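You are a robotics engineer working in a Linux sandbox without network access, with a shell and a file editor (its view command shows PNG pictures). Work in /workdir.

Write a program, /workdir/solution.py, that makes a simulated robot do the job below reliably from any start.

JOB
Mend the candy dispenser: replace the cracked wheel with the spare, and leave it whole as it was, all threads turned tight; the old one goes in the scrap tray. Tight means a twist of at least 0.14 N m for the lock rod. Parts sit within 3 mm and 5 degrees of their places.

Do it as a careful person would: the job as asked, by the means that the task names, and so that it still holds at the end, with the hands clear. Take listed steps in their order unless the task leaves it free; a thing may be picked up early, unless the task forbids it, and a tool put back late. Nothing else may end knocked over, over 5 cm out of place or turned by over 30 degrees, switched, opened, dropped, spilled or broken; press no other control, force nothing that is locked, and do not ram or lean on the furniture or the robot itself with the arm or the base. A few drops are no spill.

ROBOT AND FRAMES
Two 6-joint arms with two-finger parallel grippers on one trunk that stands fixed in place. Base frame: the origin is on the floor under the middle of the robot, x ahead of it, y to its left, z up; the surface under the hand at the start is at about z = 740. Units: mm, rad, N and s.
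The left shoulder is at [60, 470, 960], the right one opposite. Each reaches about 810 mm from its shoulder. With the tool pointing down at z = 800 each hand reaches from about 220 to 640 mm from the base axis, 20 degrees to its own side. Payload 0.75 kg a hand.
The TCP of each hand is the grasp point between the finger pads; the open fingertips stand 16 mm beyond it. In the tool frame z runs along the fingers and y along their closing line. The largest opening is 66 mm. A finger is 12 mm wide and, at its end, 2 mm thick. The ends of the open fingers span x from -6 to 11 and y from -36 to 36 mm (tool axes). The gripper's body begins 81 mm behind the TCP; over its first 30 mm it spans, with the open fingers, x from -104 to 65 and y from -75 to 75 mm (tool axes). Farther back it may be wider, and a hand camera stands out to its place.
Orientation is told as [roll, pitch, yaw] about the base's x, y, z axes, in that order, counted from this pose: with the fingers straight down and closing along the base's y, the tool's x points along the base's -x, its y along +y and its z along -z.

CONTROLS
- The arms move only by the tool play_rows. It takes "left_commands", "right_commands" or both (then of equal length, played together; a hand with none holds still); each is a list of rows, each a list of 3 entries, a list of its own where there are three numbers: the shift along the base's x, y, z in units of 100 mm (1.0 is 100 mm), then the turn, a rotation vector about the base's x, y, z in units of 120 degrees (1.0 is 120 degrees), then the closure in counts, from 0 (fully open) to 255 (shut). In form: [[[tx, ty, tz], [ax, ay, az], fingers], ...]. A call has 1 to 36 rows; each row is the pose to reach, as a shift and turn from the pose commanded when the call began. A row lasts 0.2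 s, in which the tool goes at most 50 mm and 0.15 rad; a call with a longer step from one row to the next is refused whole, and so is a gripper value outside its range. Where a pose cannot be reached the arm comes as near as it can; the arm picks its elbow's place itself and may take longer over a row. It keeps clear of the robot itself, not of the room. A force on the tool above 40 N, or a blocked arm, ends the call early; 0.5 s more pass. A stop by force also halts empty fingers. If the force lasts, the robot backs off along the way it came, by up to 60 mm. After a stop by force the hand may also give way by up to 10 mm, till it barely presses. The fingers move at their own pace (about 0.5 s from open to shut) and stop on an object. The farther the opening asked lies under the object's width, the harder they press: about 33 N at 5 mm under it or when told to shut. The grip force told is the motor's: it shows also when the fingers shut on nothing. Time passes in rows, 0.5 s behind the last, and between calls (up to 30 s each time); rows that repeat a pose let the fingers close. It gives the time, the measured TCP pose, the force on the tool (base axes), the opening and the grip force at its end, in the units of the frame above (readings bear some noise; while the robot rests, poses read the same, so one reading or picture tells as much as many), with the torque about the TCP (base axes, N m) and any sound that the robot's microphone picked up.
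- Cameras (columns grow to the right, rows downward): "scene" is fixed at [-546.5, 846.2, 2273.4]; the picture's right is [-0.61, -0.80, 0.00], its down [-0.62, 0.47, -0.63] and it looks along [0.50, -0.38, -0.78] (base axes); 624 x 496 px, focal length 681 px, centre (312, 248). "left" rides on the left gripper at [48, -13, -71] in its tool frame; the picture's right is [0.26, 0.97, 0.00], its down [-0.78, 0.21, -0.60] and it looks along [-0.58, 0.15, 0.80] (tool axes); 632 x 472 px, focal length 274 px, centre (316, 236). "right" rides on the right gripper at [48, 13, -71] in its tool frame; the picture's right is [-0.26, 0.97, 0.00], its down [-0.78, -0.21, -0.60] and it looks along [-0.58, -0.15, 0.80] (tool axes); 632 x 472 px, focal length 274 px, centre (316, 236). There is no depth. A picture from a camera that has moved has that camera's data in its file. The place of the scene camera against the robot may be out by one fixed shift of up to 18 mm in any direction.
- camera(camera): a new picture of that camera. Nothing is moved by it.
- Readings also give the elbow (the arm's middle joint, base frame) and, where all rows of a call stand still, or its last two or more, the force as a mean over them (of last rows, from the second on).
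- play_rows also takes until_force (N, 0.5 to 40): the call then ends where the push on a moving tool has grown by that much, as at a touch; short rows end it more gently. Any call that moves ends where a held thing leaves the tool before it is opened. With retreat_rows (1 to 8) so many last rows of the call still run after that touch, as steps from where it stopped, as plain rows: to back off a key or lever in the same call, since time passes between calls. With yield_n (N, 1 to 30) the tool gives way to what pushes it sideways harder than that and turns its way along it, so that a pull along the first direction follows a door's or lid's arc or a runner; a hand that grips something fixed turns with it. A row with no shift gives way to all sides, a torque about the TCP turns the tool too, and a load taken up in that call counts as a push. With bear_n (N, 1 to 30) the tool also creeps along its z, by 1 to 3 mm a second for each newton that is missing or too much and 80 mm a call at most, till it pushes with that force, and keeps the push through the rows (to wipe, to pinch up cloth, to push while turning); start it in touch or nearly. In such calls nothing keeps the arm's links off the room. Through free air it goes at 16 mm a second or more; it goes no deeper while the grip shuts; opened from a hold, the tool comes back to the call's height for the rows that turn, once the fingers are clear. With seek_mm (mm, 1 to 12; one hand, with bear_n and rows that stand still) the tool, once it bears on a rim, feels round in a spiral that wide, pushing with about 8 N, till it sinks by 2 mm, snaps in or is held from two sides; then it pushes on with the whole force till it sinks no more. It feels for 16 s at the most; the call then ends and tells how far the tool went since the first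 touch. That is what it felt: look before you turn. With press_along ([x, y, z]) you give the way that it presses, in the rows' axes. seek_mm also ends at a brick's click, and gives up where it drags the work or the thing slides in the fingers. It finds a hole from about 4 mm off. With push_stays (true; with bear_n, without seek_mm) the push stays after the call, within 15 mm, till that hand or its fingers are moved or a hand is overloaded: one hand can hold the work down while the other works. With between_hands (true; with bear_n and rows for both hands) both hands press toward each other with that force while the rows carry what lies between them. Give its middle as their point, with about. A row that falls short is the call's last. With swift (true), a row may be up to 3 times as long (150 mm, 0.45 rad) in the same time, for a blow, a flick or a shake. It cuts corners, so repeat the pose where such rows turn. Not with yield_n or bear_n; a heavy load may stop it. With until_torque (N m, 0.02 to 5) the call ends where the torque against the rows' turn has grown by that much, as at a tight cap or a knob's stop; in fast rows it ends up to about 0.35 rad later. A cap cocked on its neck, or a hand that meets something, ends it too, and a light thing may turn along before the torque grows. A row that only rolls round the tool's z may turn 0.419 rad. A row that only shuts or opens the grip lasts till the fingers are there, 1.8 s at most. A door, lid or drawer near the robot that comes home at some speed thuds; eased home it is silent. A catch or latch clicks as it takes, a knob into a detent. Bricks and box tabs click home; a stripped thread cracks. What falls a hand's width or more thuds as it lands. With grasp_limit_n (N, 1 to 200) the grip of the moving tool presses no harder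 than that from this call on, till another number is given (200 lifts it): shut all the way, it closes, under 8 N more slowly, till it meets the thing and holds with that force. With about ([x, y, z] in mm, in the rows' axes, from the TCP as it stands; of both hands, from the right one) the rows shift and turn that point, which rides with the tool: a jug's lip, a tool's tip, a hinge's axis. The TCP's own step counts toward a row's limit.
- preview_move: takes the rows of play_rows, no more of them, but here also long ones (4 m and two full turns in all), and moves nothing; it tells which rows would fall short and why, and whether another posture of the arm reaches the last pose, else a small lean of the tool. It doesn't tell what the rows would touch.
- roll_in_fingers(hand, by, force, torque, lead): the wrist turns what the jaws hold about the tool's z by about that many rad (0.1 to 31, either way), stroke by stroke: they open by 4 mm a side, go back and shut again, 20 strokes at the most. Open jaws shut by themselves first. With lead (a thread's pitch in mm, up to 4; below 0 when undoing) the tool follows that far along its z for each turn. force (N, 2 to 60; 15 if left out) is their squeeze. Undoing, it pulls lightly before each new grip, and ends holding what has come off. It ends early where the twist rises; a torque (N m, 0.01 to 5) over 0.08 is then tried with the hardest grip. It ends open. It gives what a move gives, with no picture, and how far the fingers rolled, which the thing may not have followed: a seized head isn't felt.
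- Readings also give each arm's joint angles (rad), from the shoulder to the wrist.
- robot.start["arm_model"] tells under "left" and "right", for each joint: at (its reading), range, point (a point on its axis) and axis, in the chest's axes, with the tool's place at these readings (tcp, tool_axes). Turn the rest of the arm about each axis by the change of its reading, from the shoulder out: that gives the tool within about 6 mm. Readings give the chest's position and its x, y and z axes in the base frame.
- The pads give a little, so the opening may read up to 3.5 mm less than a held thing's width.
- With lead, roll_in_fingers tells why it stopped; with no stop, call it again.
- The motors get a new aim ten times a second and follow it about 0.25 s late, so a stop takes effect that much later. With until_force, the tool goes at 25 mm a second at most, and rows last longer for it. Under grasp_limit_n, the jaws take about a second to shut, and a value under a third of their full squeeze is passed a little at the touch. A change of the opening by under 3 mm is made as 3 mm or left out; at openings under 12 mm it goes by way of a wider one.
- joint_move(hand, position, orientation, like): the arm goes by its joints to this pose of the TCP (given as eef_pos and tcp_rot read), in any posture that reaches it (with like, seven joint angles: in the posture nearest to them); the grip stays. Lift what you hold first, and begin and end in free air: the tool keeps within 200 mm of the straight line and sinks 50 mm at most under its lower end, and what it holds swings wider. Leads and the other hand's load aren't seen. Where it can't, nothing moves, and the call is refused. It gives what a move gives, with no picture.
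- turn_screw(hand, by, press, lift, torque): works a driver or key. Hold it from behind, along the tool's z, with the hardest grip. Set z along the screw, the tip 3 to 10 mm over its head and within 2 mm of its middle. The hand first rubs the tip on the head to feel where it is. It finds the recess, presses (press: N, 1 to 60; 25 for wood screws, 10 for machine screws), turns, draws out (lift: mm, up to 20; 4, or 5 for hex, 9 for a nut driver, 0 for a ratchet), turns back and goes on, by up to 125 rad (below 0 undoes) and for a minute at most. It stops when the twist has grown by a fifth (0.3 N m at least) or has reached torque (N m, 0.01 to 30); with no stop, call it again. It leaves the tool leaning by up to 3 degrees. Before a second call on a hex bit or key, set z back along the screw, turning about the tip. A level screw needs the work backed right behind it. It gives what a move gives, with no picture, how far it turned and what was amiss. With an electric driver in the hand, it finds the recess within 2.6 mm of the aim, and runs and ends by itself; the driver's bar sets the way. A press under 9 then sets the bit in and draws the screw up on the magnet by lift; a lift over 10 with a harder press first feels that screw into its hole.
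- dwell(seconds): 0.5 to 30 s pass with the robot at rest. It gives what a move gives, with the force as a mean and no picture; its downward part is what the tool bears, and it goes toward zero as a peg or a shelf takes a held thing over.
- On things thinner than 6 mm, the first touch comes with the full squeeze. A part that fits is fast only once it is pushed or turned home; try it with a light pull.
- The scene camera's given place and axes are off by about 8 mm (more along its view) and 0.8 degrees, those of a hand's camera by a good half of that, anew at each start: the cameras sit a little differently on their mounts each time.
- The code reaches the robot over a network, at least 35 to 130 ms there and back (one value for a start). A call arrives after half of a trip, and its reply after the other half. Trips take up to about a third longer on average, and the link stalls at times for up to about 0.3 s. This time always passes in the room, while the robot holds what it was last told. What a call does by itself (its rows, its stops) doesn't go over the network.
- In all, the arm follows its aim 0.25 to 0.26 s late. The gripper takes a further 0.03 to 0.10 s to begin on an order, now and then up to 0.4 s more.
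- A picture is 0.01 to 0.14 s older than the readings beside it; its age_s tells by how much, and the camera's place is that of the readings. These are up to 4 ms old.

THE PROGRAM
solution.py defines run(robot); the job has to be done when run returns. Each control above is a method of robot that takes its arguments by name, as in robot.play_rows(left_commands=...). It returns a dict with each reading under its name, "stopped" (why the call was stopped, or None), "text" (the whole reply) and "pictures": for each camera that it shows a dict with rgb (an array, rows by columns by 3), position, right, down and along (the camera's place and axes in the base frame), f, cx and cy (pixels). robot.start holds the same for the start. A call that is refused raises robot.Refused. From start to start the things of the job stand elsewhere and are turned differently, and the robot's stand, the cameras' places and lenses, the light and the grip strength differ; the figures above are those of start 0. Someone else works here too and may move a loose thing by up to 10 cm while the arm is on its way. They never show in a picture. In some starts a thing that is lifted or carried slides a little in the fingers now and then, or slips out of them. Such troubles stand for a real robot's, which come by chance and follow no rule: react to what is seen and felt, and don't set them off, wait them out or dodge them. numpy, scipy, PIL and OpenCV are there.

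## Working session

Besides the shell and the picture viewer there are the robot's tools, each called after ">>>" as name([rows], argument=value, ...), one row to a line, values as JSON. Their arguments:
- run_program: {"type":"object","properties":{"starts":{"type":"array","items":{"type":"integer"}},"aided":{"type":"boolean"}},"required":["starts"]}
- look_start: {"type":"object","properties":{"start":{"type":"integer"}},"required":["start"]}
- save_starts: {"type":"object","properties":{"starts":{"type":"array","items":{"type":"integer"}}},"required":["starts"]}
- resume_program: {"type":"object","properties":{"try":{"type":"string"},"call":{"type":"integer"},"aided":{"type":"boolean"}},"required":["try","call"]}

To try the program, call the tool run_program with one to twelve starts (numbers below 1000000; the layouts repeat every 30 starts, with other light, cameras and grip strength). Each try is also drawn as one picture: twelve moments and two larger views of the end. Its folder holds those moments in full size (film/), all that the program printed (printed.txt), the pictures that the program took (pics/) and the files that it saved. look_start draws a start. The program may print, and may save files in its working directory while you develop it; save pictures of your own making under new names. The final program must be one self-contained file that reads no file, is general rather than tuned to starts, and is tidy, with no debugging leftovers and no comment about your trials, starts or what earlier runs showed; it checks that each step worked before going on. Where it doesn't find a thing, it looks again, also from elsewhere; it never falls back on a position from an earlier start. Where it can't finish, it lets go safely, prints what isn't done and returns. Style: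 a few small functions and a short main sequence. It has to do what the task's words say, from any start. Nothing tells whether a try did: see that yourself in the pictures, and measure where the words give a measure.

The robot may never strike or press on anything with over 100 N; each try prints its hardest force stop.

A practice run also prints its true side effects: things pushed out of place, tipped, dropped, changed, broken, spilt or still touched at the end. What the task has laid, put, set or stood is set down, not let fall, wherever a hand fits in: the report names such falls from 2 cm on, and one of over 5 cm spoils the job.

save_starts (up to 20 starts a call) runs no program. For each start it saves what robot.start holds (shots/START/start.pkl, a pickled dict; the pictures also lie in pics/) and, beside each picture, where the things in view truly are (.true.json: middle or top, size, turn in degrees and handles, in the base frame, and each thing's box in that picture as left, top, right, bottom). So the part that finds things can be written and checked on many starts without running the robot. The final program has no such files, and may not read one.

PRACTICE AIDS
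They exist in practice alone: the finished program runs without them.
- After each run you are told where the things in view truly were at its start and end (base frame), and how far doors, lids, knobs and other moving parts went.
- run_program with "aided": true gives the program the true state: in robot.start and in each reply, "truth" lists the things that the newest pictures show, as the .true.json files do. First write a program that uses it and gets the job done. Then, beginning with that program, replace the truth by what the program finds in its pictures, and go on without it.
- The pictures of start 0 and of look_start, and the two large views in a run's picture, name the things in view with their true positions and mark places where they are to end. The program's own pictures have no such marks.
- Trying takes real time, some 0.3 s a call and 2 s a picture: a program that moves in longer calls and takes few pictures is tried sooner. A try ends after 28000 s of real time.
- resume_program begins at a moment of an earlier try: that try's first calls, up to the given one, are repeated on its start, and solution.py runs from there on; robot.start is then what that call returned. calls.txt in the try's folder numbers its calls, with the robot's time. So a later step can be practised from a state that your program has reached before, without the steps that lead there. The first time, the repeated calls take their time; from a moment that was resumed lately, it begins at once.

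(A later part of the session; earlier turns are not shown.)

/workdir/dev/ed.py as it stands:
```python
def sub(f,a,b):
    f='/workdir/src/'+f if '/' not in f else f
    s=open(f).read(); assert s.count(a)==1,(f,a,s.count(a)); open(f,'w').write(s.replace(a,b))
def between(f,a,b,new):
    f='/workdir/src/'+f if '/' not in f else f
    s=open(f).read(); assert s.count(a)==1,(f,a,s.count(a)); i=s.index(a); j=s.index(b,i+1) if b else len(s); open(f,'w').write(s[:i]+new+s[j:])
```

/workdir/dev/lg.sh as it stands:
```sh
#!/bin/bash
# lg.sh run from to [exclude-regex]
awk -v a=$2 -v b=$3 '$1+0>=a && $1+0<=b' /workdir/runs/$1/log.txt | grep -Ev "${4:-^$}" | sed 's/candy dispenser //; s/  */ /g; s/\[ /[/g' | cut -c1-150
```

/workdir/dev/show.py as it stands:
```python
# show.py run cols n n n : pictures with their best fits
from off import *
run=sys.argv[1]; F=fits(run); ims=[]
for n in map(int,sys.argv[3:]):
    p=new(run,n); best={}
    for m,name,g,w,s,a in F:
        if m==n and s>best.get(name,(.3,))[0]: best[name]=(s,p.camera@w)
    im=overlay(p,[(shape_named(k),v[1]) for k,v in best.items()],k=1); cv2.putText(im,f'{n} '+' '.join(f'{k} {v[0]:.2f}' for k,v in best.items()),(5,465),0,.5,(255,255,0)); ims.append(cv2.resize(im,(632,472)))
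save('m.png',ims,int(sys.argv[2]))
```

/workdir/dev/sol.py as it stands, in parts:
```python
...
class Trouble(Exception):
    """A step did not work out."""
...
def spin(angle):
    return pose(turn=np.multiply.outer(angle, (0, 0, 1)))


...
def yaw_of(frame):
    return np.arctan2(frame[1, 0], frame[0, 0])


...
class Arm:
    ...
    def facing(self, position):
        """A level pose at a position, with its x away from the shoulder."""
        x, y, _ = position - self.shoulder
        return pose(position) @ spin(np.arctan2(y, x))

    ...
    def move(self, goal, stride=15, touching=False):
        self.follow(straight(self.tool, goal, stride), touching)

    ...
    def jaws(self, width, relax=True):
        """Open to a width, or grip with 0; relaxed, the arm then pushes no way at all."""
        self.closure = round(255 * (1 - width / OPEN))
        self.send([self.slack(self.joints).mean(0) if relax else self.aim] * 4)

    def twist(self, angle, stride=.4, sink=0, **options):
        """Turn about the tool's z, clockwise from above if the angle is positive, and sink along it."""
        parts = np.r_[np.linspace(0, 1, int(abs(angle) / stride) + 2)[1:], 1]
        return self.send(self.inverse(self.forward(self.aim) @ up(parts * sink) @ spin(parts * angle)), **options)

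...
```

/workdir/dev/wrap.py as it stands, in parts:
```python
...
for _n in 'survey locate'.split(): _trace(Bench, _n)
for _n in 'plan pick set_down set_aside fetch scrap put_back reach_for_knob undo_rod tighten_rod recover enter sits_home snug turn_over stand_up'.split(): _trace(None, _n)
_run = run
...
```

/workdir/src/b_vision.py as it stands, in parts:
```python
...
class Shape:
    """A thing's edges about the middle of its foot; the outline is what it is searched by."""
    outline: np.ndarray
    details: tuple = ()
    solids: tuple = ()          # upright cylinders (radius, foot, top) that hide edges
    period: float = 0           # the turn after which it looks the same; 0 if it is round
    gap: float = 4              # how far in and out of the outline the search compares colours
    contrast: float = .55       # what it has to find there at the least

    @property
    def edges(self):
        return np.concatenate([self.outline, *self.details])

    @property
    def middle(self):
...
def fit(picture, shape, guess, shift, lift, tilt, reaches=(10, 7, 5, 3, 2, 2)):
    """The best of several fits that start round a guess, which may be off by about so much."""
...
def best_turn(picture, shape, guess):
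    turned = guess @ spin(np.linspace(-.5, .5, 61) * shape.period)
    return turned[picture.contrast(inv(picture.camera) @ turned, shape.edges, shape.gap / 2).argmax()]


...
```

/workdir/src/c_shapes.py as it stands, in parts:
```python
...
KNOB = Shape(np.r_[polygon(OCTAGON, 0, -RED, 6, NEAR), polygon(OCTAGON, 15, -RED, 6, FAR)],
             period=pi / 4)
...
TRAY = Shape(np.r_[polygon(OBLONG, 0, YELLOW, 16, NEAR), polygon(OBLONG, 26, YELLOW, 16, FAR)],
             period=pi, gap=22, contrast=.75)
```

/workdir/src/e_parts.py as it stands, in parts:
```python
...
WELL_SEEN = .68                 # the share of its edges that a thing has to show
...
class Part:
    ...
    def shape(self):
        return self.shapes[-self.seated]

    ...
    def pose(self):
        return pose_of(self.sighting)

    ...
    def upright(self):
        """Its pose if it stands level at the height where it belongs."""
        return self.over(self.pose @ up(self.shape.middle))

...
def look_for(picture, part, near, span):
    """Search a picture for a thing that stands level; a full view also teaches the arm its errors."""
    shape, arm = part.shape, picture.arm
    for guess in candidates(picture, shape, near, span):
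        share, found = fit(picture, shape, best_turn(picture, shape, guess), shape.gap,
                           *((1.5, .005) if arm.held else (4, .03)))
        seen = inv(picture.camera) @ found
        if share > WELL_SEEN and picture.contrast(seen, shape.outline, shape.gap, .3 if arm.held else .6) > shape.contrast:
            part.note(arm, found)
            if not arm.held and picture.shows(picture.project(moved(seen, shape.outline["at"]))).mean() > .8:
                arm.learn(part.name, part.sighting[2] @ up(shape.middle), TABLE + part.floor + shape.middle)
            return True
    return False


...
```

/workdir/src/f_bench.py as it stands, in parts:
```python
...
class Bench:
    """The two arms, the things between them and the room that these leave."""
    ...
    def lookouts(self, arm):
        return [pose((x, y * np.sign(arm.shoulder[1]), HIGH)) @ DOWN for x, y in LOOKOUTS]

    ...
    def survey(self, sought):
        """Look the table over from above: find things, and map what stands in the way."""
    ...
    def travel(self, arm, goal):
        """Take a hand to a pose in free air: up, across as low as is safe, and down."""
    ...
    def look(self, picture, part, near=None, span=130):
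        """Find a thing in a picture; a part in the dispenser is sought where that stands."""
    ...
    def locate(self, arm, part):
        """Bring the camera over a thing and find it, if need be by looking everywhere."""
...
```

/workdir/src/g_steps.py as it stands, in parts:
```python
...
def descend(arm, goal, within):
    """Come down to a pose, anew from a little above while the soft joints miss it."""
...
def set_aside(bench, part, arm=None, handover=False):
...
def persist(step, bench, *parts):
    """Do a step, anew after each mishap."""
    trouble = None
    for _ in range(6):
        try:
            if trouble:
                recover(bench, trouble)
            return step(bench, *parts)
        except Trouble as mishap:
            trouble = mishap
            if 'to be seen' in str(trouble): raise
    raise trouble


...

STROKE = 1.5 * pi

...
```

```bash
cd /workdir
python3 dev/show.py 030_start4 2 0 1 24 25
```

```text
(no output)
```

View /workdir/dev/m.png

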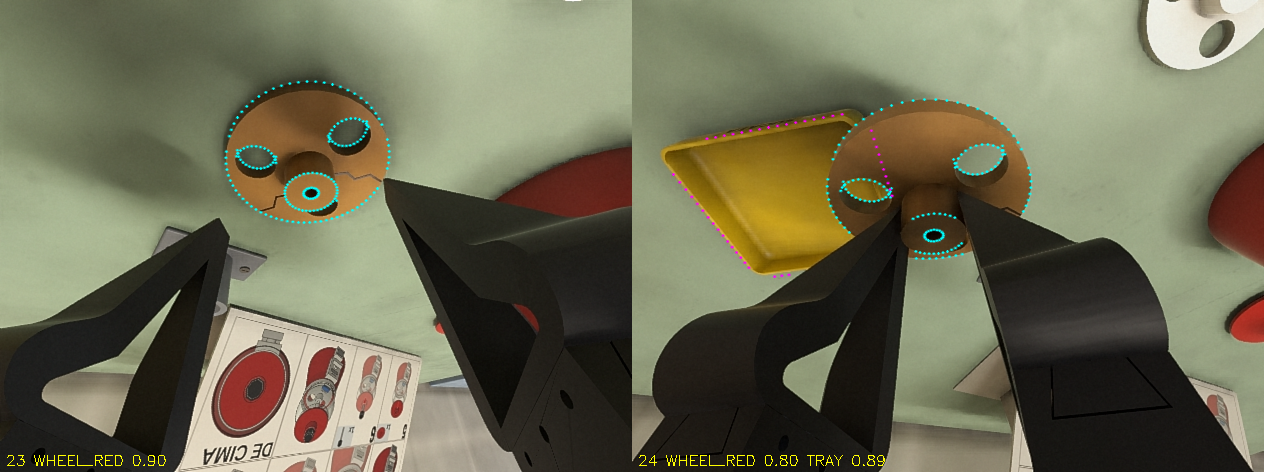

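```bash
cd /workdir && cat dev/show.py dev/off.py; ls -la dev/m.png runs/030_start4 | head -20
```

```text
# show.py run cols n n n : pictures with their best fits
from off import *
run=sys.argv[1]; F=fits(run); ims=[]
for n in map(int,sys.argv[3:]):
    p=new(run,n); best={}
    for m,name,g,w,s,a in F:
        if m==n and s>best.get(name,(.3,))[0]: best[name]=(s,p.camera@w)
    im=overlay(p,[(shape_named(k),v[1]) for k,v in best.items()],k=1); cv2.putText(im,f'{n} '+' '.join(f'{k} {v[0]:.2f}' for k,v in best.items()),(5,465),0,.5,(255,255,0)); ims.append(cv2.resize(im,(632,472)))
save('m.png',ims,int(sys.argv[2]))
# offline helpers: load the real program from src and old experiment pictures
import sys,glob,pickle,types,numpy as np,cv2
from v0 import draw,save,truth
np.set_printoptions(precision=2,suppress=True,linewidth=170)
S=types.ModuleType('sol'); sys.modules['sol']=S
src=''.join(open(f).read() for f in sorted(glob.glob('/workdir/src/[a-z]_*.py')))
open('/workdir/dev/sol.py','w').write(src); exec(compile(src,'/workdir/dev/sol.py','exec'),S.__dict__)
from sol import *
def old(f):
    d=pickle.load(open(f+'.pkl','rb')); (n,p),=d['r']['pictures'].items(); pic=Picture(p); tool,mount=pickle.load(open(f+'.T','rb')); pic.given=tool@mount; pic.tool=tool; pic.raw=p['rgb']
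    for h in finger_hulls(d['last'][n+'_width']): pic.hide(moved(inv(mount),h))
    pic.truth={t['name'].split()[-1]:t for t in d['r'].get('truth',[]) if 'centre' in t}; return pic
def overlay(pic,items,k=2,crop=None):
    im=cv2.resize(np.uint8(getattr(pic,'raw',pic.rgb)),None,fx=k,fy=k,interpolation=cv2.INTER_CUBIC)
    for (sh,W),col in zip(items,[(0,255,255),(255,0,255),(255,255,0),(0,0,255)]*5):
        T=inv(pic.camera)@W; u=pic.project(moved(T,sh.in_sight(inv(T)[:3,3])['at'])); draw(im,u[pic.shows(u)],col,k)
    if crop:
        sh,W=items[0]; u=(pic.project(moved(inv(pic.camera)@W,sh.edges['at'])).mean(0)*k).astype(int); u=np.clip(u,0,[im.shape[1],im.shape[0]])+crop; im=cv2.copyMakeBorder(im,crop,crop,crop,crop,0); im=im[u[1]-crop:u[1]+crop,u[0]-crop:u[0]+crop]
    return im
def fmt(W): return f'{W[:3,3]} {np.degrees(W[:2,2]).round(1)} y{np.degrees(yaw_of(W)):.1f}'
def bundle(pics,Ws,model,th,free,spread,iters=4):
    th=dict(th); spread=np.array(spread,float); W0=list(Ws)
    for it in range(iters):
        H=np.eye(len(free))*1e-1; g=np.zeros(len(free)); R=[]; reach=4 if it<2 else 2
        for i,p in enumerate(pics):
            sh=model(th); Ws[i],s=fit(p,sh,W0[i],spread,(8,5,4,reach)); T=inv(p.camera)@Ws[i]; eye=inv(T)[:3,3]; e=sh.in_sight(eye)
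            u=p.project(moved(T,e['at'])); t=p.project(moved(T,e['at']+.05*e['along']))-u; n=t[:,::-1]*(1,-1)/norm(t,axis=1)[:,None]
            r,w=p.edges_near(u,n,e['tint'],reach); w=w*p.shows(u)/(1+(r/(reach/3))**2); R.append(r[w>0])
            A=np.array([((p.project(moved(T@pose(x[:3],x[3:]),e['at']))-u)*n).sum(1)/1e-4 for x in 1e-4*np.eye(6)]).T
            B=np.array([((p.project(moved(T,model({**th,k:th[k]+1e-6}).in_sight(eye)['at']))-u)*n).sum(1)/1e-6 for k in free]).T
            Ai=inv((A.T*w)@A+np.diag(spread**-2)); BA=(B.T*w)@A; H+=(B.T*w)@B-BA@Ai@BA.T; g+=B.T@(w*r)
        for k,d in zip(free,np.linalg.solve(H,g)): th[k]+=d
    print({k:f'{th[k]:.2f}+-{s*.4:.2f}' for k,s in zip(free,np.sqrt(np.diag(inv(H))))},'med',np.median(np.abs(np.concatenate(R))).round(2))
    return th
def new(run,n):
    run=glob.glob(f'/workdir/runs/{run}')[0]; d=pickle.load(open(f'{run}/p{n:03d}.pk','rb')); rgb=cv2.imread(f'{run}/p{n:03d}.png')[...,::-1].copy(); C=d['camera']
    p=Picture(dict(rgb=rgb,f=d['f'],cx=d['c'][0]+.5,cy=d['c'][1]+.5,position=C[:3,3],right=C[:3,0],down=C[:3,1],along=C[:3,2])); p.raw=rgb; p.d=d; p.tool=d['tool']
    for h in finger_hulls(d['width']): p.hide(moved(inv(d['mount']),h))
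    return p
def fits(run):
    f=open(f'/workdir/runs/{run}/fits.pk','rb'); out=[]
    while True:
        try: out.append(pickle.load(f))
        except EOFError: return out
def shape_named(n): return S.__dict__[n] if n in S.__dict__ else S.__dict__[n.split('_')[0].lower()+'_shape'](S.__dict__[(n+'_WHITE').split('_')[1]])
-rw-r--r-- 1 agent agent 769748 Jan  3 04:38 dev/m.png

runs/030_start4:
total 23024
drwxr-xr-x  4 agent agent    4096 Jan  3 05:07 .
drwxr-xr-x 39 agent agent    4096 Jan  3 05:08 ..
-rw-r--r--  1 agent agent    7252 Jan  1  1970 calls.txt
drwxr-xr-x  2 agent agent    4096 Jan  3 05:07 film
-rw-r--r--  1 agent agent 1170868 Jan  1  1970 film.png
-rw-r--r--  1 agent agent   58260 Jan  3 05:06 fits.pk
-rw-r--r--  1 agent agent   52855 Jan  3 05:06 log.txt
-rw-r--r--  1 agent agent    1603 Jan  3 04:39 p000.pk
-rw-r--r--  1 agent agent  364100 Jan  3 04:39 p000.png
-rw-r--r--  1 agent agent    1603 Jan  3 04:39 p001.pk
-rw-r--r--  1 agent agent  360413 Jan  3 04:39 p001.png
-rw-r--r--  1 agent agent    1603 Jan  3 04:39 p002.pk
-rw-r--r--  1 agent agent  372595 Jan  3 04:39 p002.png
-rw-r--r--  1 agent agent    1603 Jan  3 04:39 p003.pk
-rw-r--r--  1 agent agent  348959 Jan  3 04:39 p003.png
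-rw-r--r--  1 agent agent    1682 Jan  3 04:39 p004.pk
```

View /workdir/m.png

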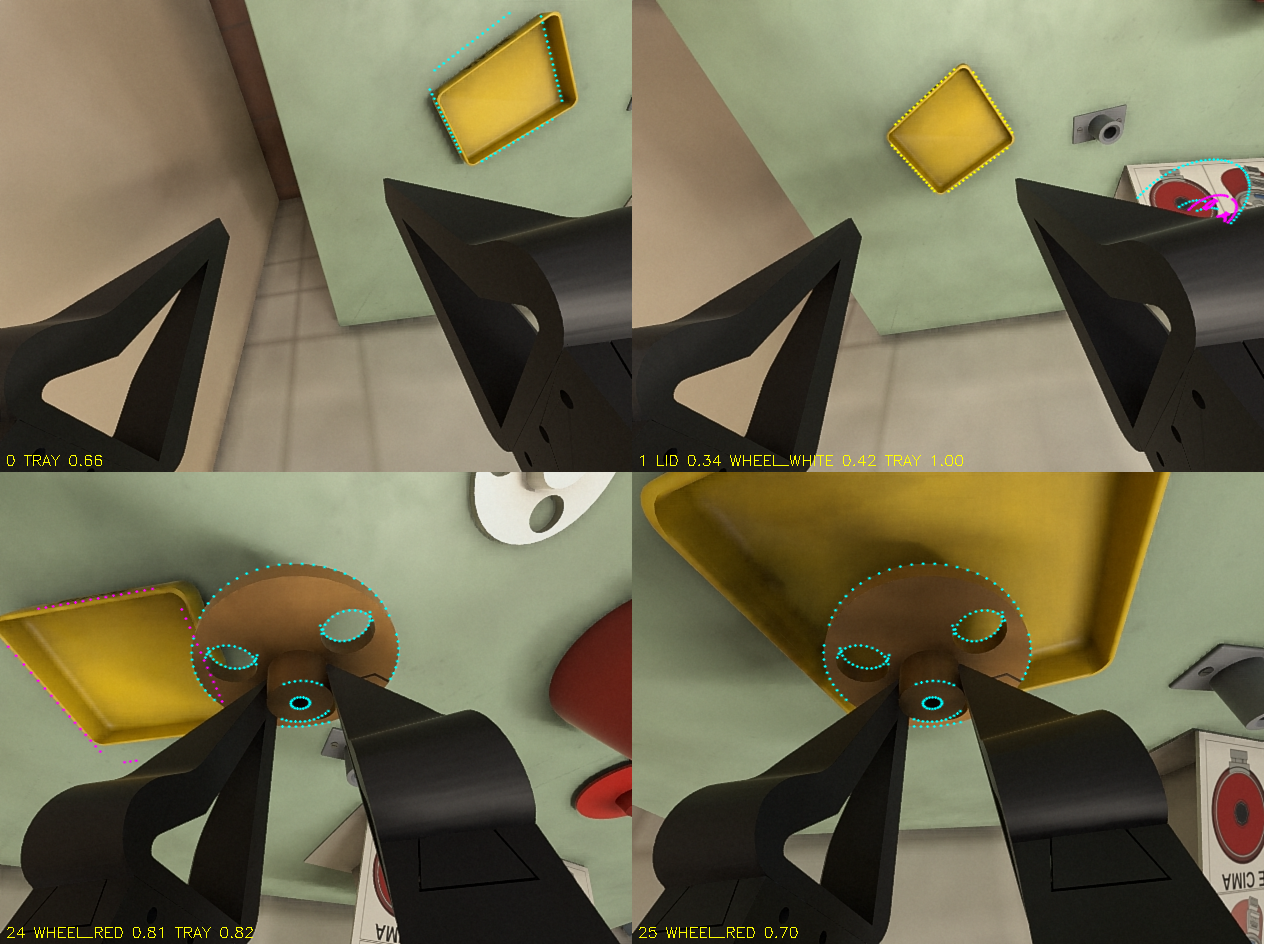

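```bash
cd /workdir && sed -i "s#save('m.png'#save('/workdir/m.png'#" dev/show.py; ls runs/030_start4/pics | wc -l; for r in 030_start4 030_start13; do grep PIC runs/$r/log.txt | while read n t _ k _; do echo -n "$n/$t/$(date -r runs/$r/p$(printf %03d $k).png +%M:%S) "; done; echo; done; ls -la --time-style=full-iso runs/031_start4 runs/031_start4/pics | head -20
```

```text
100
4/7.7/39:18 6/12.4/39:26 8/16.6/39:34 10/22.3/39:42 12/27.1/39:49 14/31.9/39:57 16/36.1/40:04 18/41.8/40:13 20/48.7/40:23 22/51.2/40:27 66/153.7/44:33 68/156.7/44:38 75/173.6/45:16 81/187.5/45:37 83/191.2/45:43 88/203.7/46:06 94/217.0/46:25 96/220.8/46:31 101/233.3/46:55 107/247.3/47:16 109/251.1/47:21 114/263.9/47:41 121/287.7/48:17 123/291.7/48:24 128/301.3/48:39 130/305.6/48:48 138/329.6/49:23 140/335.6/49:32 145/346.6/49:51 153/361.4/50:16 155/367.3/50:25 157/370.8/50:30 162/382.5/50:50 170/397.2/51:11 172/402.6/51:18 174/406.4/51:23 179/418.3/51:43 187/432.1/52:12 189/437.1/52:19 191/440.2/52:23 197/453.6/52:47 199/457.6/52:57 207/471.1/53:33 208/471.1/53:33 210/474.2/53:38 335/643.4/06:32 337/646.3/06:36 
4/7.3/39:16 6/11.7/39:23 8/16.1/39:30 10/21.4/39:38 12/25.7/39:44 14/30.1/39:51 16/34.6/39:59 18/40.2/40:07 20/46.9/40:18 22/49.5/40:21 72/162.9/45:07 74/165.8/45:11 87/188.6/45:53 89/191.3/45:58 102/214.2/46:47 104/217.1/46:51 117/239.6/47:34 119/242.5/47:39 132/265.1/48:24 134/267.9/48:29 147/290.5/49:12 149/293.6/49:17 
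runs/031_start4:
total 1188
drwxr-xr-x  3 agent agent    4096 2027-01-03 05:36:20.622815479 +0000 .
drwxr-xr-x 39 agent agent    4096 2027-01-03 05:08:31.794890424 +0000 ..
-rw-r--r--  1 agent agent    7236 1970-01-01 00:00:00.000000000 +0000 calls.txt
drwxr-xr-x  2 agent agent    4096 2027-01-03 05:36:20.606815480 +0000 film
-rw-r--r--  1 agent agent 1173981 1970-01-01 00:00:00.000000000 +0000 film.png
-rw-r--r--  1 agent agent   14232 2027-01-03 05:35:20.402178610 +0000 log.txt
-rw-r--r--  1 agent agent       0 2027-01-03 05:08:32.075107018 +0000 printed.txt
-rw-r--r--  1 agent agent    1318 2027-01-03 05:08:31.802676688 +0000 solution.pyls: cannot access 'runs/031_start4/pics': No such file or directory
```

```bash
cd /workdir && python3 - <<'E'
import sys; sys.path.insert(0,'dev')
from ed import *
sub('b_vision.py','''    gap: float = 4 ''','''    twins: tuple = (0,)         # the turns by which it is easily mistaken
    gap: float = 4 ''')
sub('c_shapes.py','period=pi, gap=22','period=pi, twins=(0, pi / 2), gap=22')
sub('e_parts.py','''        share, found = fit(picture, shape, best_turn(picture, shape, guess), shape.gap,
                           *((1.5, .005) if arm.held else (4, .03)))
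''','''        turns = best_turn(picture, shape, guess) @ spin(shape.twins)
        leeway = (shape.gap, 1.5, .005) if arm.held else (shape.gap, 4, .03)
        share, found = max((fit(picture, shape, turned, *leeway) for turned in turns), key=itemgetter(0))
''')
sub('g_steps.py',"            if 'to be seen' in str(trouble): raise\n",'')
between('g_steps.py','STROKE = 1.5 * pi',None,'''STROKE = 1.5 * pi               # what the wrist turns the knob by in one grip
LEAD = 1 / (2 * pi)             # how far the rod sinks for each rad
KNOB_WIDTH = 30.5
TIGHT = .4                      # N m, with the wrist's own friction; the dispenser turns along at .7


def knob_rise(bench):
    """Look at the knob from close by: how far it stands above the lid, and its pose."""
    arm = bench.worker
    bench.locate(arm, bench.lid)
    bench.travel(arm, arm.facing(bench.lid.upright[:3, 3]) @ up(85) @ DOWN)
    picture = arm.picture()
    bench.look(picture, bench.lid, span=20)
    top = bench.lid.pose @ up(28)
    share, knob = max((fit(picture, KNOB, top @ up(rise) @ spin(turn), .3, 2, .005)
                       for rise in (0, 3, 6) for turn in (0, pi / 8)), key=itemgetter(0))
    if share < WELL_SEEN:
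        raise Trouble("the knob is not to be seen")
    return (knob - top)[2, 3], knob


def reach_for(arm, knob):
    """Set the open fingers beside two flats of the knob."""
    flats = (yaw_of(knob) - yaw_of(arm.tool)) % (pi / 4) - pi / 8
    descend(arm, pose(knob[:3, 3]) @ up(21) @ spin(yaw_of(arm.tool) + pi + flats) @ DOWN, 1.3)
    arm.jaws(KNOB_WIDTH + 18)


def grip_knob(arm, angle):
    """Wind the wrist back by whole flats, to make room for a turn, and grip the knob."""
    arm.twist(round((-angle / 2 - arm.joints[5]) / (pi / 4)) * pi / 4)
    arm.jaws(0, relax=False)
    if abs(arm.width - KNOB_WIDTH) > 3:
        raise Trouble("the fingers missed the knob")


def stroke(arm, angle, **options):
    grip_knob(arm, angle)
    stopped = arm.twist(angle, sink=angle * LEAD, **options)
    arm.jaws(KNOB_WIDTH + 18, relax=False)
    return stopped


def feeling_stroke(arm):
    """Turn the knob on slowly, and by small steps where it goes hard; tells whether it got tight."""
    grip_knob(arm, STROKE)
    while arm.joints[5] < STROKE / 2 - .2 and arm.torque < TIGHT:
        if arm.torque < .15:
            arm.twist(min(STROKE / 2 - arm.joints[5], 2.6), stride=.08, until_torque=.18)
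        arm.twist(.04)
    tight = arm.torque >= TIGHT
    arm.jaws(KNOB_WIDTH + 18, relax=False)
    return tight


def take_off_lid(bench):
    """Undo the rod till it stands loose in the lid, and set the two aside."""
    arm = bench.worker
    if bench.lid.seated:
        rise, knob = knob_rise(bench)
        reach_for(arm, knob)
        for _ in range(max(round((6.8 - rise) / (STROKE * LEAD)), 3)):
            stroke(arm, -STROKE)
        arm.move(up(35) @ arm.tool)
    set_aside(bench, bench.lid)


def tighten_rod(bench):
    arm = bench.worker
    rise, knob = knob_rise(bench)
    reach_for(arm, knob)
    for _ in range(min(int((rise - 1) / (STROKE * LEAD)), 6)):
        if stroke(arm, STROKE, until_torque=.3):
            break
    tight = any(feeling_stroke(arm) for _ in range(5))
    arm.move(up(35) @ arm.tool)
    if not tight or knob_rise(bench)[0] > 2.5:
        raise Trouble("the rod does not get tight")


def run(robot):
    bench = Bench(robot)
    bench.survey([bench.lid, bench.spare, bench.tray])
    persist(take_off_lid, bench)
    for part in bench.globe, bench.disc:
        persist(set_aside, bench, part)
    persist(scrap, bench, bench.cracked)
    bench.spare.first_seen = bench.cracked.first_seen
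    for part in bench.spare, bench.disc, bench.globe, bench.lid:
        persist(put_back, bench, part)
    persist(tighten_rod, bench)
    bench.travel(bench.busy, bench.lookouts(bench.busy)[0])
''')
sub('/workdir/dev/wrap.py','reach_for_knob undo_rod','knob_rise take_off_lid')
E
dev/mk.sh
```

```text
1147 solution.py
```

>>> run_program(starts=[0,1,2,3,5,8,16,29], aided=true)

```text
start 0: the program ran to its end; ended at 561 s after 262 calls; force stops 0; side effects: none; picture: runs/032_start0/film.png
truly, at the start (base frame, mm): candy dispenser base middle [297.0, 203.0, 802.0], turned -29.0 degrees; spare middle [267.0, -77.0, 751.0], turned 164.0 degrees; brush disc middle [302.0, 212.0, 843.0], turned -29.0 degrees; candy dispenser globe middle [302.0, 212.0, 876.0], turned -29.0 degrees; candy dispenser lid middle [302.0, 212.0, 926.0], turned -29.0 degrees; lock rod middle [302.0, 212.0, 908.0], turned -29.0 degrees; cracked wheel middle [302.0, 212.0, 821.0], turned -29.0 degrees; scrap tray top [462.0, -177.0, 744.0], turned -106.0 degrees; leaflet middle [561.0, 453.0, 873.0], turned -74.0 degrees; scrap tray middle [462.0, -177.0, 753.0], turned -106.0 degrees
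truly, at the end (base frame, mm): candy dispenser base middle [297.0, 203.0, 802.0], turned -29.0 degrees; spare middle [303.0, 211.0, 821.0], turned -148.0 degrees; brush disc middle [303.0, 212.0, 843.0], turned -21.0 degrees; candy dispenser globe middle [287.0, 601.0, 782.0], turned 57.0 degrees; candy dispenser lid middle [311.0, 422.0, 754.0], turned 1.0 degrees; lock rod middle [311.0, 423.0, 790.0], turned -92.0 degrees; cracked wheel middle [466.0, -180.0, 755.0], turned -29.0 degrees; scrap tray top [462.0, -177.0, 744.0], turned -106.0 degrees; leaflet middle [561.0, 453.0, 873.0], turned -74.0 degrees
<run_path>.Trouble: the brush disc does not sit right

start 1: the program ran to its end; ended at 643 s after 271 calls; force stops 0; side effects: none; picture: runs/032_start1/film.png
truly, at the start (base frame, mm): candy dispenser base middle [477.0, 149.0, 802.0], turned -81.0 degrees; spare middle [289.0, -22.0, 751.0], turned 43.0 degrees; brush disc middle [487.0, 150.0, 843.0], turned -81.0 degrees; candy dispenser globe middle [487.0, 150.0, 876.0], turned -81.0 degrees; candy dispenser lid middle [487.0, 150.0, 926.0], turned -81.0 degrees; lock rod middle [487.0, 150.0, 908.0], turned -81.0 degrees; scrap tray top [565.0, -246.0, 744.0], turned -99.0 degrees
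truly, at the end (base frame, mm): candy dispenser base middle [477.0, 149.0, 802.0], turned -81.0 degrees; spare middle [487.0, 151.0, 821.0], turned 40.0 degrees; brush disc middle [487.0, 151.0, 843.0], turned -80.0 degrees; candy dispenser globe middle [615.0, 472.0, 782.0], turned -54.0 degrees; candy dispenser lid middle [478.0, 351.0, 754.0], turned -50.0 degrees; lock rod middle [478.0, 351.0, 790.0], turned -144.0 degrees; cracked wheel middle [561.0, -248.0, 755.0], turned -175.0 degrees; scrap tray top [565.0, -246.0, 744.0], turned -99.0 degrees; leaflet middle [818.0, 185.0, 873.0], turned -91.0 degrees
<run_path>.Trouble: the globe is no longer where it was

start 2: the program ran to its end; ended at 680 s after 265 calls; force stops 0; side effects: none; picture: runs/032_start2/film.png
truly, at the start (base frame, mm): candy dispenser base middle [410.0, 57.0, 802.0], turned -113.0 degrees; spare middle [365.0, -155.0, 751.0], turned -28.0 degrees; brush disc middle [420.0, 53.0, 843.0], turned -113.0 degrees; candy dispenser globe middle [420.0, 53.0, 876.0], turned -113.0 degrees; candy dispenser lid middle [420.0, 53.0, 926.0], turned -113.0 degrees; lock rod middle [420.0, 53.0, 908.0], turned -113.0 degrees; cracked wheel middle [420.0, 53.0, 821.0], turned -113.0 degrees; scrap tray top [457.0, -329.0, 744.0], turned -125.0 degrees; leaflet middle [684.0, 213.0, 873.0], turned -107.0 degrees; scrap tray middle [457.0, -329.0, 753.0], turned -125.0 degrees
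truly, at the end (base frame, mm): candy dispenser base middle [410.0, 56.0, 802.0], turned -112.0 degrees; spare middle [294.0, -126.0, 751.0], turned 154.0 degrees; brush disc middle [504.0, 420.0, 749.0], turned -83.0 degrees; candy dispenser globe middle [322.0, 420.0, 782.0], turned -115.0 degrees; candy dispenser lid middle [426.0, 260.0, 754.0], turned -82.0 degrees; lock rod middle [425.0, 260.0, 790.0], turned -176.0 degrees; cracked wheel middle [459.0, -340.0, 755.0], turned 178.0 degrees; scrap tray top [458.0, -329.0, 744.0], turned -125.0 degrees; scrap tray middle [458.0, -329.0, 753.0], turned -125.0 degrees
<run_path>.Trouble: the spare wheel is out of reach

start 3: the program ran to its end; ended at 693 s after 289 calls; force stops 0; side effects: sm wheel old is still touched; picture: runs/032_start3/film.png
truly, at the start (base frame, mm): candy dispenser base middle [261.0, 113.0, 802.0], turned -143.0 degrees; spare middle [461.0, 97.0, 751.0], turned 143.0 degrees; brush disc middle [267.0, 105.0, 843.0], turned -143.0 degrees; candy dispenser globe middle [267.0, 105.0, 876.0], turned -143.0 degrees; candy dispenser lid middle [267.0, 105.0, 926.0], turned -143.0 degrees; lock rod middle [267.0, 105.0, 908.0], turned -143.0 degrees; cracked wheel middle [267.0, 105.0, 821.0], turned -143.0 degrees; scrap tray top [298.0, -206.0, 744.0], turned -79.0 degrees; scrap tray middle [298.0, -206.0, 753.0], turned -79.0 degrees; leaflet middle [721.0, 215.0, 873.0], turned -93.0 degrees
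truly, at the end (base frame, mm): candy dispenser base middle [261.0, 113.0, 802.0], turned -142.0 degrees; spare middle [461.0, 97.0, 751.0], turned 143.0 degrees; brush disc middle [421.0, 438.0, 749.0], turned -82.0 degrees; candy dispenser globe middle [500.0, 257.0, 782.0], turned -79.0 degrees; candy dispenser lid middle [317.0, 299.0, 754.0], turned -110.0 degrees; lock rod middle [317.0, 299.0, 790.0], turned 157.0 degrees; cracked wheel middle [220.0, -463.0, 1049.0], turned 112.0 degrees; scrap tray top [298.0, -206.0, 744.0], turned -79.0 degrees; scrap tray middle [298.0, -206.0, 753.0], turned -79.0 degrees
<run_path>.Trouble: the cracked wheel is not to be seen

start 5: the program ran to its end; ended at 669 s after 312 calls; force stops 0; side effects: none; picture: runs/032_start5/film.png
truly, at the start (base frame, mm): candy dispenser base middle [459.0, 148.0, 802.0], turned -91.0 degrees; spare middle [437.0, -26.0, 751.0], turned -53.0 degrees; brush disc middle [470.0, 148.0, 843.0], turned -91.0 degrees; candy dispenser globe middle [470.0, 148.0, 876.0], turned -91.0 degrees; candy dispenser lid middle [470.0, 148.0, 926.0], turned -91.0 degrees; lock rod middle [470.0, 148.0, 908.0], turned -91.0 degrees; cracked wheel middle [470.0, 148.0, 821.0], turned -91.0 degrees; scrap tray top [531.0, -240.0, 744.0], turned -93.0 degrees; scrap tray middle [531.0, -240.0, 753.0], turned -93.0 degrees
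truly, at the end (base frame, mm): candy dispenser base middle [460.0, 148.0, 802.0], turned -91.0 degrees; spare middle [470.0, 147.0, 821.0], turned 31.0 degrees; brush disc middle [471.0, 148.0, 843.0], turned -99.0 degrees; candy dispenser globe middle [518.0, 527.0, 782.0], turned -58.0 degrees; candy dispenser lid middle [463.0, 346.0, 754.0], turned -60.0 degrees; lock rod middle [462.0, 347.0, 790.0], turned -151.0 degrees; cracked wheel middle [521.0, -228.0, 755.0], turned 162.0 degrees; leaflet middle [736.0, 259.0, 873.0], turned -93.0 degrees
<run_path>.Trouble: the brush disc does not sit right

start 8: the program ran to its end; ended at 1618 s after 671 calls; force stops 0; side effects: sm brush is still touched; picture: runs/032_start8/film.png
truly, at the start (base frame, mm): candy dispenser base middle [435.0, 114.0, 802.0], turned -40.0 degrees; spare middle [264.0, -8.0, 751.0], turned 9.0 degrees; brush disc middle [442.0, 122.0, 843.0], turned -40.0 degrees; candy dispenser globe middle [442.0, 122.0, 876.0], turned -40.0 degrees; candy dispenser lid middle [442.0, 122.0, 926.0], turned -40.0 degrees; lock rod middle [442.0, 122.0, 908.0], turned -40.0 degrees; cracked wheel middle [442.0, 122.0, 821.0], turned -40.0 degrees; scrap tray top [475.0, -148.0, 744.0], turned -109.0 degrees; scrap tray middle [475.0, -148.0, 753.0], turned -109.0 degrees
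truly, at the end (base frame, mm): candy dispenser base middle [435.0, 114.0, 802.0], turned -40.0 degrees; spare middle [443.0, 122.0, 821.0], turned 80.0 degrees; brush disc middle [220.0, 476.0, 1058.0], turned -23.0 degrees; candy dispenser globe middle [312.0, 463.0, 782.0], turned 21.0 degrees; candy dispenser lid middle [437.0, 325.0, 754.0], turned -8.0 degrees; lock rod middle [436.0, 326.0, 790.0], turned 166.0 degrees; cracked wheel middle [478.0, -151.0, 755.0], turned -94.0 degrees; scrap tray top [475.0, -148.0, 744.0], turned -109.0 degrees
<run_path>.Trouble: the dispenser is not to be seen

start 16: the program ran to its end; ended at 693 s after 292 calls; force stops 0; side effects: sm wheel old is still touched; picture: runs/032_start16/film.png
truly, at the start (base frame, mm): candy dispenser base middle [383.0, 72.0, 802.0], turned -84.0 degrees; spare middle [222.0, 15.0, 751.0], turned -135.0 degrees; brush disc middle [394.0, 73.0, 843.0], turned -84.0 degrees; candy dispenser globe middle [394.0, 73.0, 876.0], turned -84.0 degrees; candy dispenser lid middle [394.0, 73.0, 926.0], turned -84.0 degrees; lock rod middle [394.0, 73.0, 908.0], turned -84.0 degrees; cracked wheel middle [394.0, 73.0, 821.0], turned -84.0 degrees; scrap tray top [352.0, -244.0, 744.0], turned -117.0 degrees; scrap tray middle [352.0, -244.0, 753.0], turned -117.0 degrees
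truly, at the end (base frame, mm): candy dispenser base middle [383.0, 72.0, 802.0], turned -84.0 degrees; spare middle [222.0, 15.0, 751.0], turned -135.0 degrees; brush disc middle [301.0, 435.0, 749.0], turned -54.0 degrees; candy dispenser globe middle [481.0, 433.0, 782.0], turned -81.0 degrees; candy dispenser lid middle [379.0, 274.0, 754.0], turned -54.0 degrees; lock rod middle [379.0, 275.0, 790.0], turned -147.0 degrees; cracked wheel middle [222.0, -464.0, 1047.0], turned -67.0 degrees; scrap tray top [352.0, -244.0, 744.0], turned -117.0 degrees; scrap tray middle [352.0, -244.0, 753.0], turned -117.0 degrees
<run_path>.Trouble: the cracked wheel is not to be seen

start 29: the program ran to its end; ended at 42 s after 18 calls; force stops 0; side effects: none; picture: runs/032_start29/film.png
truly, at the start (base frame, mm): candy dispenser base middle [327.0, 3.0, 802.0], turned -82.0 degrees; spare middle [339.0, -205.0, 751.0], turned -59.0 degrees; brush disc middle [337.0, 4.0, 843.0], turned -82.0 degrees; candy dispenser globe middle [337.0, 4.0, 876.0], turned -82.0 degrees; candy dispenser lid middle [337.0, 4.0, 926.0], turned -82.0 degrees; lock rod middle [337.0, 4.0, 908.0], turned -82.0 degrees; cracked wheel middle [337.0, 4.0, 821.0], turned -82.0 degrees; scrap tray top [525.0, -209.0, 744.0], turned -56.0 degrees; scrap tray middle [525.0, -209.0, 753.0], turned -56.0 degrees; leaflet middle [603.0, 190.0, 873.0], turned -102.0 degrees
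truly, at the end (base frame, mm): candy dispenser base middle [327.0, 3.0, 802.0], turned -82.0 degrees; spare middle [339.0, -205.0, 751.0], turned -59.0 degrees; brush disc middle [337.0, 4.0, 843.0], turned -82.0 degrees; candy dispenser globe middle [337.0, 4.0, 876.0], turned -82.0 degrees; candy dispenser lid middle [337.0, 4.0, 926.0], turned -82.0 degrees; lock rod middle [337.0, 4.0, 908.0], turned -82.0 degrees; cracked wheel middle [337.0, 4.0, 821.0], turned -82.0 degrees; scrap tray top [525.0, -209.0, 744.0], turned -56.0 degrees
TypeError: cannot unpack non-iterable NoneType object
```

```bash
cd /workdir; cat > dev/sum.sh <<'E'
#!/bin/bash
for r in /workdir/runs/$1_start*; do echo "== $(basename $r) $(date -r $r/p000.png +%H:%M)-$(date -r $r/log.txt +%H:%M) $(tail -1 $r/log.txt)"; grep -E "TROUBLE|STOPPED|SOUND" $r/log.txt | sed 's/  */ /g; s/TROUBLE //' | cut -c1-70 | head -${2:-12} | tr '\n' ';'; echo; done
E
chmod +x dev/sum.sh; dev/sum.sh 032
```

```text
== 032_start0 05:39-05:56 262  560.7  END cpu 24.809887662
177 427.3 the brush disc does not sit right;194 454.1 the brush disc does not sit right;211 480.7 the brush disc does not sit right;228 507.4 the brush disc does not sit right;245 534.0 the brush disc does not sit right;262 560.7 the brush disc does not sit right;
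== 032_start1 05:39-05:58 271  642.7  END cpu 42.112683765999996
236 580.9 the globe is no longer where it was;243 593.1 the globe is no longer where it was;250 605.2 the globe is no longer where it was;257 617.5 the globe is no longer where it was;264 630.1 the globe is no longer where it was;271 642.7 the globe is no longer where it was;
== 032_start16 05:38-06:03 292  692.9  END cpu 68.107293814
182 439.3 the scrap tray is not to be seen;204 490.7 the cracked wheel is not to be seen;226 541.0 the cracked wheel is not to be seen;248 592.6 the cracked wheel is not to be seen;270 642.5 the cracked wheel is not to be seen;292 692.9 the cracked wheel is not to be seen;
== 032_start2 05:39-05:58 265  680.3  END cpu 25.310012652
153 365.0 the spare wheel is out of reach;175 421.8 the spare wheel is out of reach;197 487.7 the spare wheel is out of reach;221 556.8 the spare wheel is out of reach;243 621.4 the spare wheel is out of reach;265 680.3 the spare wheel is out of reach;
== 032_start29 05:38-05:39  18   42.3  END cpu 11.303609315

== 032_start3 05:38-06:02 289  692.4  END cpu 65.506610557
179 436.4 the scrap tray is not to be seen;201 487.0 the cracked wheel is not to be seen;223 538.6 the cracked wheel is not to be seen;245 590.4 the cracked wheel is not to be seen;267 641.2 the cracked wheel is not to be seen;289 692.4 the cracked wheel is not to be seen;
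== 032_start5 05:39-05:59 312  668.6  END cpu 36.929075328
 81 193.1 the globe is no longer where it was;219 512.7 the brush disc does not sit right;240 548.6 the brush disc does not sit right;259 580.5 the brush disc does not sit right;278 612.7 the brush disc does not sit right;295 640.7 the brush disc does not sit right;312 668.6 the brush disc does not sit right;
== 032_start8 05:38-06:32 671 1617.4  END cpu 108.529026482
116 276.9 STOPPED stopped in row 16 (left hand): the held thing left t;116 276.9 SOUND thud;116 276.9 stopped in row 16 (left hand): the held thing left the tool;;229 567.8 the dispenser is not to be seen;353 864.9 the dispenser is not to be seen;431 1052.6 the dispenser is not to be seen;507 1234.9 the dispenser is not to be seen;593 1433.8 the dispenser is not to be seen;671 1617.4 the dispenser is not to be seen;
```

```bash
cd /workdir; dev/lg.sh 032_start0 90 103 | cut -c1-125; echo ...; dev/lg.sh 032_start0 160 194 'plan|locate' | cut -c1-125
```

```text
 90 212.0 TRUE globe [290. 602. 784. 57. 0.]
 90 212.0 go 7 [249. 638.3 831.7][0.3 -0.2]y44.9 miss [-0.2 0.9 -0. ]
 91 213.4 TRUE globe [287. 601. 782. 57. 0.]
 91 213.4 jaws 23.2 23.0 [248.6 638.6 831.7][0.2 -0.1]y44.7
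 92 215.5 go 5 [248.8 639.5 862.2][0.3 -0.2]y44.6 miss [0.3 0.8 0. ]
 92 215.5 set_aside brush disc 
 92 215.5 locate left brush disc 
 93 223.4 go 33 [275. 229.9 963.2][0.1 0.1]y-48.4 miss [1. 1.1 0.2]
 94 224.8 jaws 66.0 65.9 [274.9 229.6 963.3][0.1 0. ]y-48.5
 95 224.8 PIC 16 left [274.9 229.6 963.3][0.1 0. ]y-48.5 err [0. 0.1 -0.8 2.9 -0.7] 1.3
 95 224.8 fit DISC_BRIGHT (0.98 [290.8 210.7 834.1][0.1 0.1]y-29.5) d [0.1 0.7 0.1] c1.00
 95 224.8 plan left brush disc <1350> <1350> 
 95 224.8 plan -> ([2.9 -0.8 22. ][0. -0.]y-15.0 [460. 140. 740.][0. 0.]y-29.6)
 95 224.8 pick left brush disc [2.9 -0.8 22. ][0. -0.]y-15.0 
 96 228.2 go 9 [293.8 208.9 888.6][0. -0.2]y-44.6 miss [0.8 0.3 0.5]
 97 228.2 PIC 17 left [293.8 208.9 888.6][0. -0.2]y-44.6 err [0. 0.1 -0.8 2.9 -0.6] 1.1
 97 228.2 fit DISC_BRIGHT (0.98 [290.5 210.7 833.7][-0. -0.1]y-29.7) d [-0.3 0. -0.3] c0.99
 98 229.8 jaws 41.3 41.0 [293.6 209.2 888.9][0.1 -0.5]y-44.6
 99 232.3 go 7 [292.2 209.9 855.1][0.2 -0.4]y-44.8 miss [0.1 0.9 -0.8]
100 233.7 jaws 0 22.0 [292. 209.6 855.2][0.3 -0.3]y-44.8
100 233.7 set_down left [460. 140. 740.][0. 0.]y-29.6 
101 239.6 TRUE brush disc [473. 142. 779. -22. 0.]
101 239.6 go 21 [462.5 138.6 791.2][-0. -0.5]y-44.6 miss [0.4 0.1 -0.1]
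102 239.6 PIC 18 left [462.5 138.6 791.2][-0. -0.5]y-44.6 err [-0.1 0.3 -0.8 2.8 -0.5] 1.4
102 239.6 fit DISC_GREY (0.88 [461.1 139.8 769.8][0.2 -0. ]y-22.6) d [0.8 -0.2 -0.1] c0.87
103 242.2 TRUE brush disc [472. 143. 749. -29. 0.]
103 242.2 go 8 [461.4 139.4 761.5][0.3 -0.3]y-51.4 miss [0.2 0.8 2.1]
...
160 392.1 PIC 31 left [462.9 139.3 792.4][-0.2 0.2]y-44.1 err [0. 0.3 -0.8 2.8 -0.4] 2.2
160 392.1 fit DISC_GREY (0.98 [460.2 141.1 739.8][0.1 0. ]y-29.2) d [0.2 0.3 -0.2] c0.78
161 393.6 jaws 41.3 42.0 [463.2 139.2 792.7][-0.1 0.1]y-44.2
162 396.0 go 6 [462.9 139.1 762.7][-0.1 0.2]y-44.2 miss [0.5 0.1 0.9]
163 397.4 TRUE brush disc [473. 143. 749. -28. 0.]
163 397.4 jaws 0 22.0 [463. 139.1 762.7][-0.1 0.2]y-44.2
163 397.4 fetch -> [290.3 210.6 834. ][0. 0.]y-29.8
163 397.4 enter left [290.3 210.6 834. ][0. 0.]y-29.8 
164 402.4 TRUE brush disc [303. 213. 891. -29. 0.]
164 402.4 go 18 [293.9 209. 904.4][0. 0.4]y-44.6 miss [0.7 0.5 -0.5]
165 402.4 PIC 32 left [293.9 209. 904.4][0. 0.4]y-44.6 err [0. 0.3 -0.8 2.8 -0.4] 2.2
165 402.4 fit DISC_GREY (0.88 [291.7 211.4 881.7][-0.1 -0.2]y-29.4) d [0.5 0.4 0.1] c0.65
165 402.4 fit BASE (0.00 [290.4 210.5 740. ][0. 0.]y-29.8) d [0. 0. 0.] c0.00
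166 407.8 TRUE brush disc [397. 335. 909. -32. 0.]
166 407.8 go 18 [387.1 330.9 922.4][0.2 -0.1]y-48.1 miss [-0.3 0.8 0.4]
167 407.8 PIC 33 left [387.1 330.9 922.4][0.2 -0.1]y-48.1 err [0. 0.3 -0.8 2.8 -0.4] 2.2
167 407.8 fit DISC_GREY (0.86 [385. 333.2 899.6][-0.5 0.1]y-32.6) d [-0. -0. 0.] c0.20
167 407.8 fit BASE (0.90 [289.1 210.4 739.9][0.1 0. ]y-29.8) d [-1.3 -0.1 -0.1] c0.80
168 413.4 TRUE brush disc [301. 211. 891. -29. 0.]
168 413.4 go 18 [291.6 207.6 904.3][-0.3 -0.2]y-45.2 miss [-0.1 -0.7 -0.4]
169 413.4 PIC 34 left [291.6 207.6 904.3][-0.3 -0.2]y-45.2 err [0. 0.3 -0.8 2.8 -0.4] 2.2
169 413.4 fit DISC_GREY (0.88 [289.3 209.8 881.6][0.3 0.4]y-29.8) d [0. 0. 0.] c0.70
169 413.4 fit BASE (1.00 [290.5 210.5 740.2][-0. -0.]y-29.8) d [1.2 0. 0.2] c0.00
170 415.4 TRUE brush disc [302. 211. 876. -29. 0.]
170 415.4 go 4 [292.5 208.1 889.7][-0.3 -0.2]y-45.2 miss [-0.2 0. -0. ]
171 417.2 TRUE brush disc [302. 212. 864. -29. 0.]
171 417.2 go 4 [292.8 208.6 877.7][-0.3 -0.2]y-45.1 miss [0.1 0.5 0. ]
172 419.4 TRUE brush disc [303. 211. 843. -23. 0.]
172 419.4 go 6 [293.3 208.1 856.8][-0.2 -0.2]y-45.2 miss [0.6 0. 2.1]
173 420.7 jaws 41.3 41.4 [292.9 208.5 856.8][-0.4 0. ]y-45.1
174 422.9 go 5 [293. 208.5 890.2][-0.4 -0.2]y-45.1 miss [-0.2 -0. 1.4]
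175 426.0 go 9 [273.5 229.7 963.4][0.1 -0. ]y-48.1 miss [-0.3 0.5 0.4]
176 427.3 jaws 66.0 65.9 [273.7 229.5 963.4][0.2 0. ]y-48.2
177 427.3 PIC 35 left [273.7 229.5 963.4][0.2 0. ]y-48.2 err [0. 0.3 -0.8 2.8 -0.4] 2.2
177 427.3 fit DISC_BRIGHT (0.93 [291. 210.4 834.2][0.2 0. ]y-22.9) d [0.6 -0.1 0.2] c1.00
177 427.3 sits_home brush disc 
177 427.3 sits_home -> False
177 427.3 TROUBLE the brush disc does not sit right
177 427.3 recover the brush disc does not sit right 
178 428.9 jaws 66.0 65.9 [273.9 229.4 963.4][0.2 0. ]y-48.2
179 431.1 go 5 [273.9 230. 1001.7][0. 0.2]y-48.3 miss [0.2 0.6 -1.7]
180 431.9 put_back brush disc 
181 434.8 go 8 [274.8 228.9 963.9][0.1 -0. ]y-48.4 miss [0.3 -0.1 0.9]
182 434.8 PIC 36 left [274.8 228.9 963.9][0.1 -0. ]y-48.4 err [0. 0.2 -0.8 2.8 -0.4] 2.1
182 434.8 fit DISC_BRIGHT (0.93 [290.9 210.1 834. ][0.1 0.2]y-23.0) d [-0.3 -0.2 0. ] c1.00
182 434.8 sits_home brush disc 
182 434.8 sits_home -> False
182 434.8 fetch left brush disc <1> 
183 434.8 PIC 37 left [275. 228.8 963.9][0.1 -0. ]y-48.4 err [0. 0.1 -0.8 2.9 -0.4] 1.8
183 434.8 fit DISC_BRIGHT (0.93 [291.1 210.1 834.1][0.1 0.1]y-23.0) d [-0. -0. 0.1] c1.00
183 434.8 pick left brush disc [2.9 -0.8 22. ][0. -0.]y-15.0 
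184 438.6 go 10 [294.1 208.6 889.5][0. -0.1]y-38.0 miss [0.6 0.3 1.4]
185 438.6 PIC 38 left [294.1 208.6 889.5][0. -0.1]y-38.0 err [0. 0.2 -0.8 2.8 -0.2] 1.9
185 438.6 fit DISC_BRIGHT (0.97 [291.4 210. 833.9][-0. -0.1]y-23.2) d [0.4 -0.1 -0.1] c1.00
186 440.1 jaws 41.3 41.0 [293.2 209.4 889.9][-0.2 0.1]y-37.8
187 442.7 go 7 [294.3 208.4 855.9][-0.2 0.2]y-38.0 miss [0.7 0.2 0. ]
188 444.1 TRUE brush disc [302. 212. 843. -15. 0.]
188 444.1 jaws 0 21.3 [293.8 208.9 855.8][-0.2 0.4]y-38.2
188 444.1 fetch -> [291.1 210.1 834. ][0. 0.]y-29.8
189 446.1 TRUE brush disc [303. 212. 843. -21. 0.]
189 446.1 go 4 [294. 207.9 855.2][-0.1 0.1]y-44.5 miss [0.3 -0.7 1.4]
190 447.5 jaws 41.3 41.2 [293.2 208.8 854.5][-0.4 0.3]y-44.9
191 449.7 go 5 [294. 207.7 886.1][-0.4 0.4]y-45.2 miss [0.6 -0.9 -0.4]
192 452.7 go 9 [275.4 228.8 963.9][0.1 -0.1]y-48.7 miss [0.8 0. 0.9]
193 454.1 jaws 66.0 65.9 [275.5 229.6 964.1][0.2 -0. ]y-48.7
194 454.1 PIC 39 left [275.5 229.6 964.1][0.2 -0. ]y-48.7 err [0. 0.2 -0.8 2.8 -0.4] 2.2
194 454.1 fit DISC_BRIGHT (0.93 [291. 210.6 834. ][0.1 0.2]y-21.1) d [-0.2 0.5 0. ] c1.00
194 454.1 sits_home brush disc 
194 454.1 sits_home -> False
194 454.1 TROUBLE the brush disc does not sit right
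194 454.1 recover the brush disc does not sit right 
```

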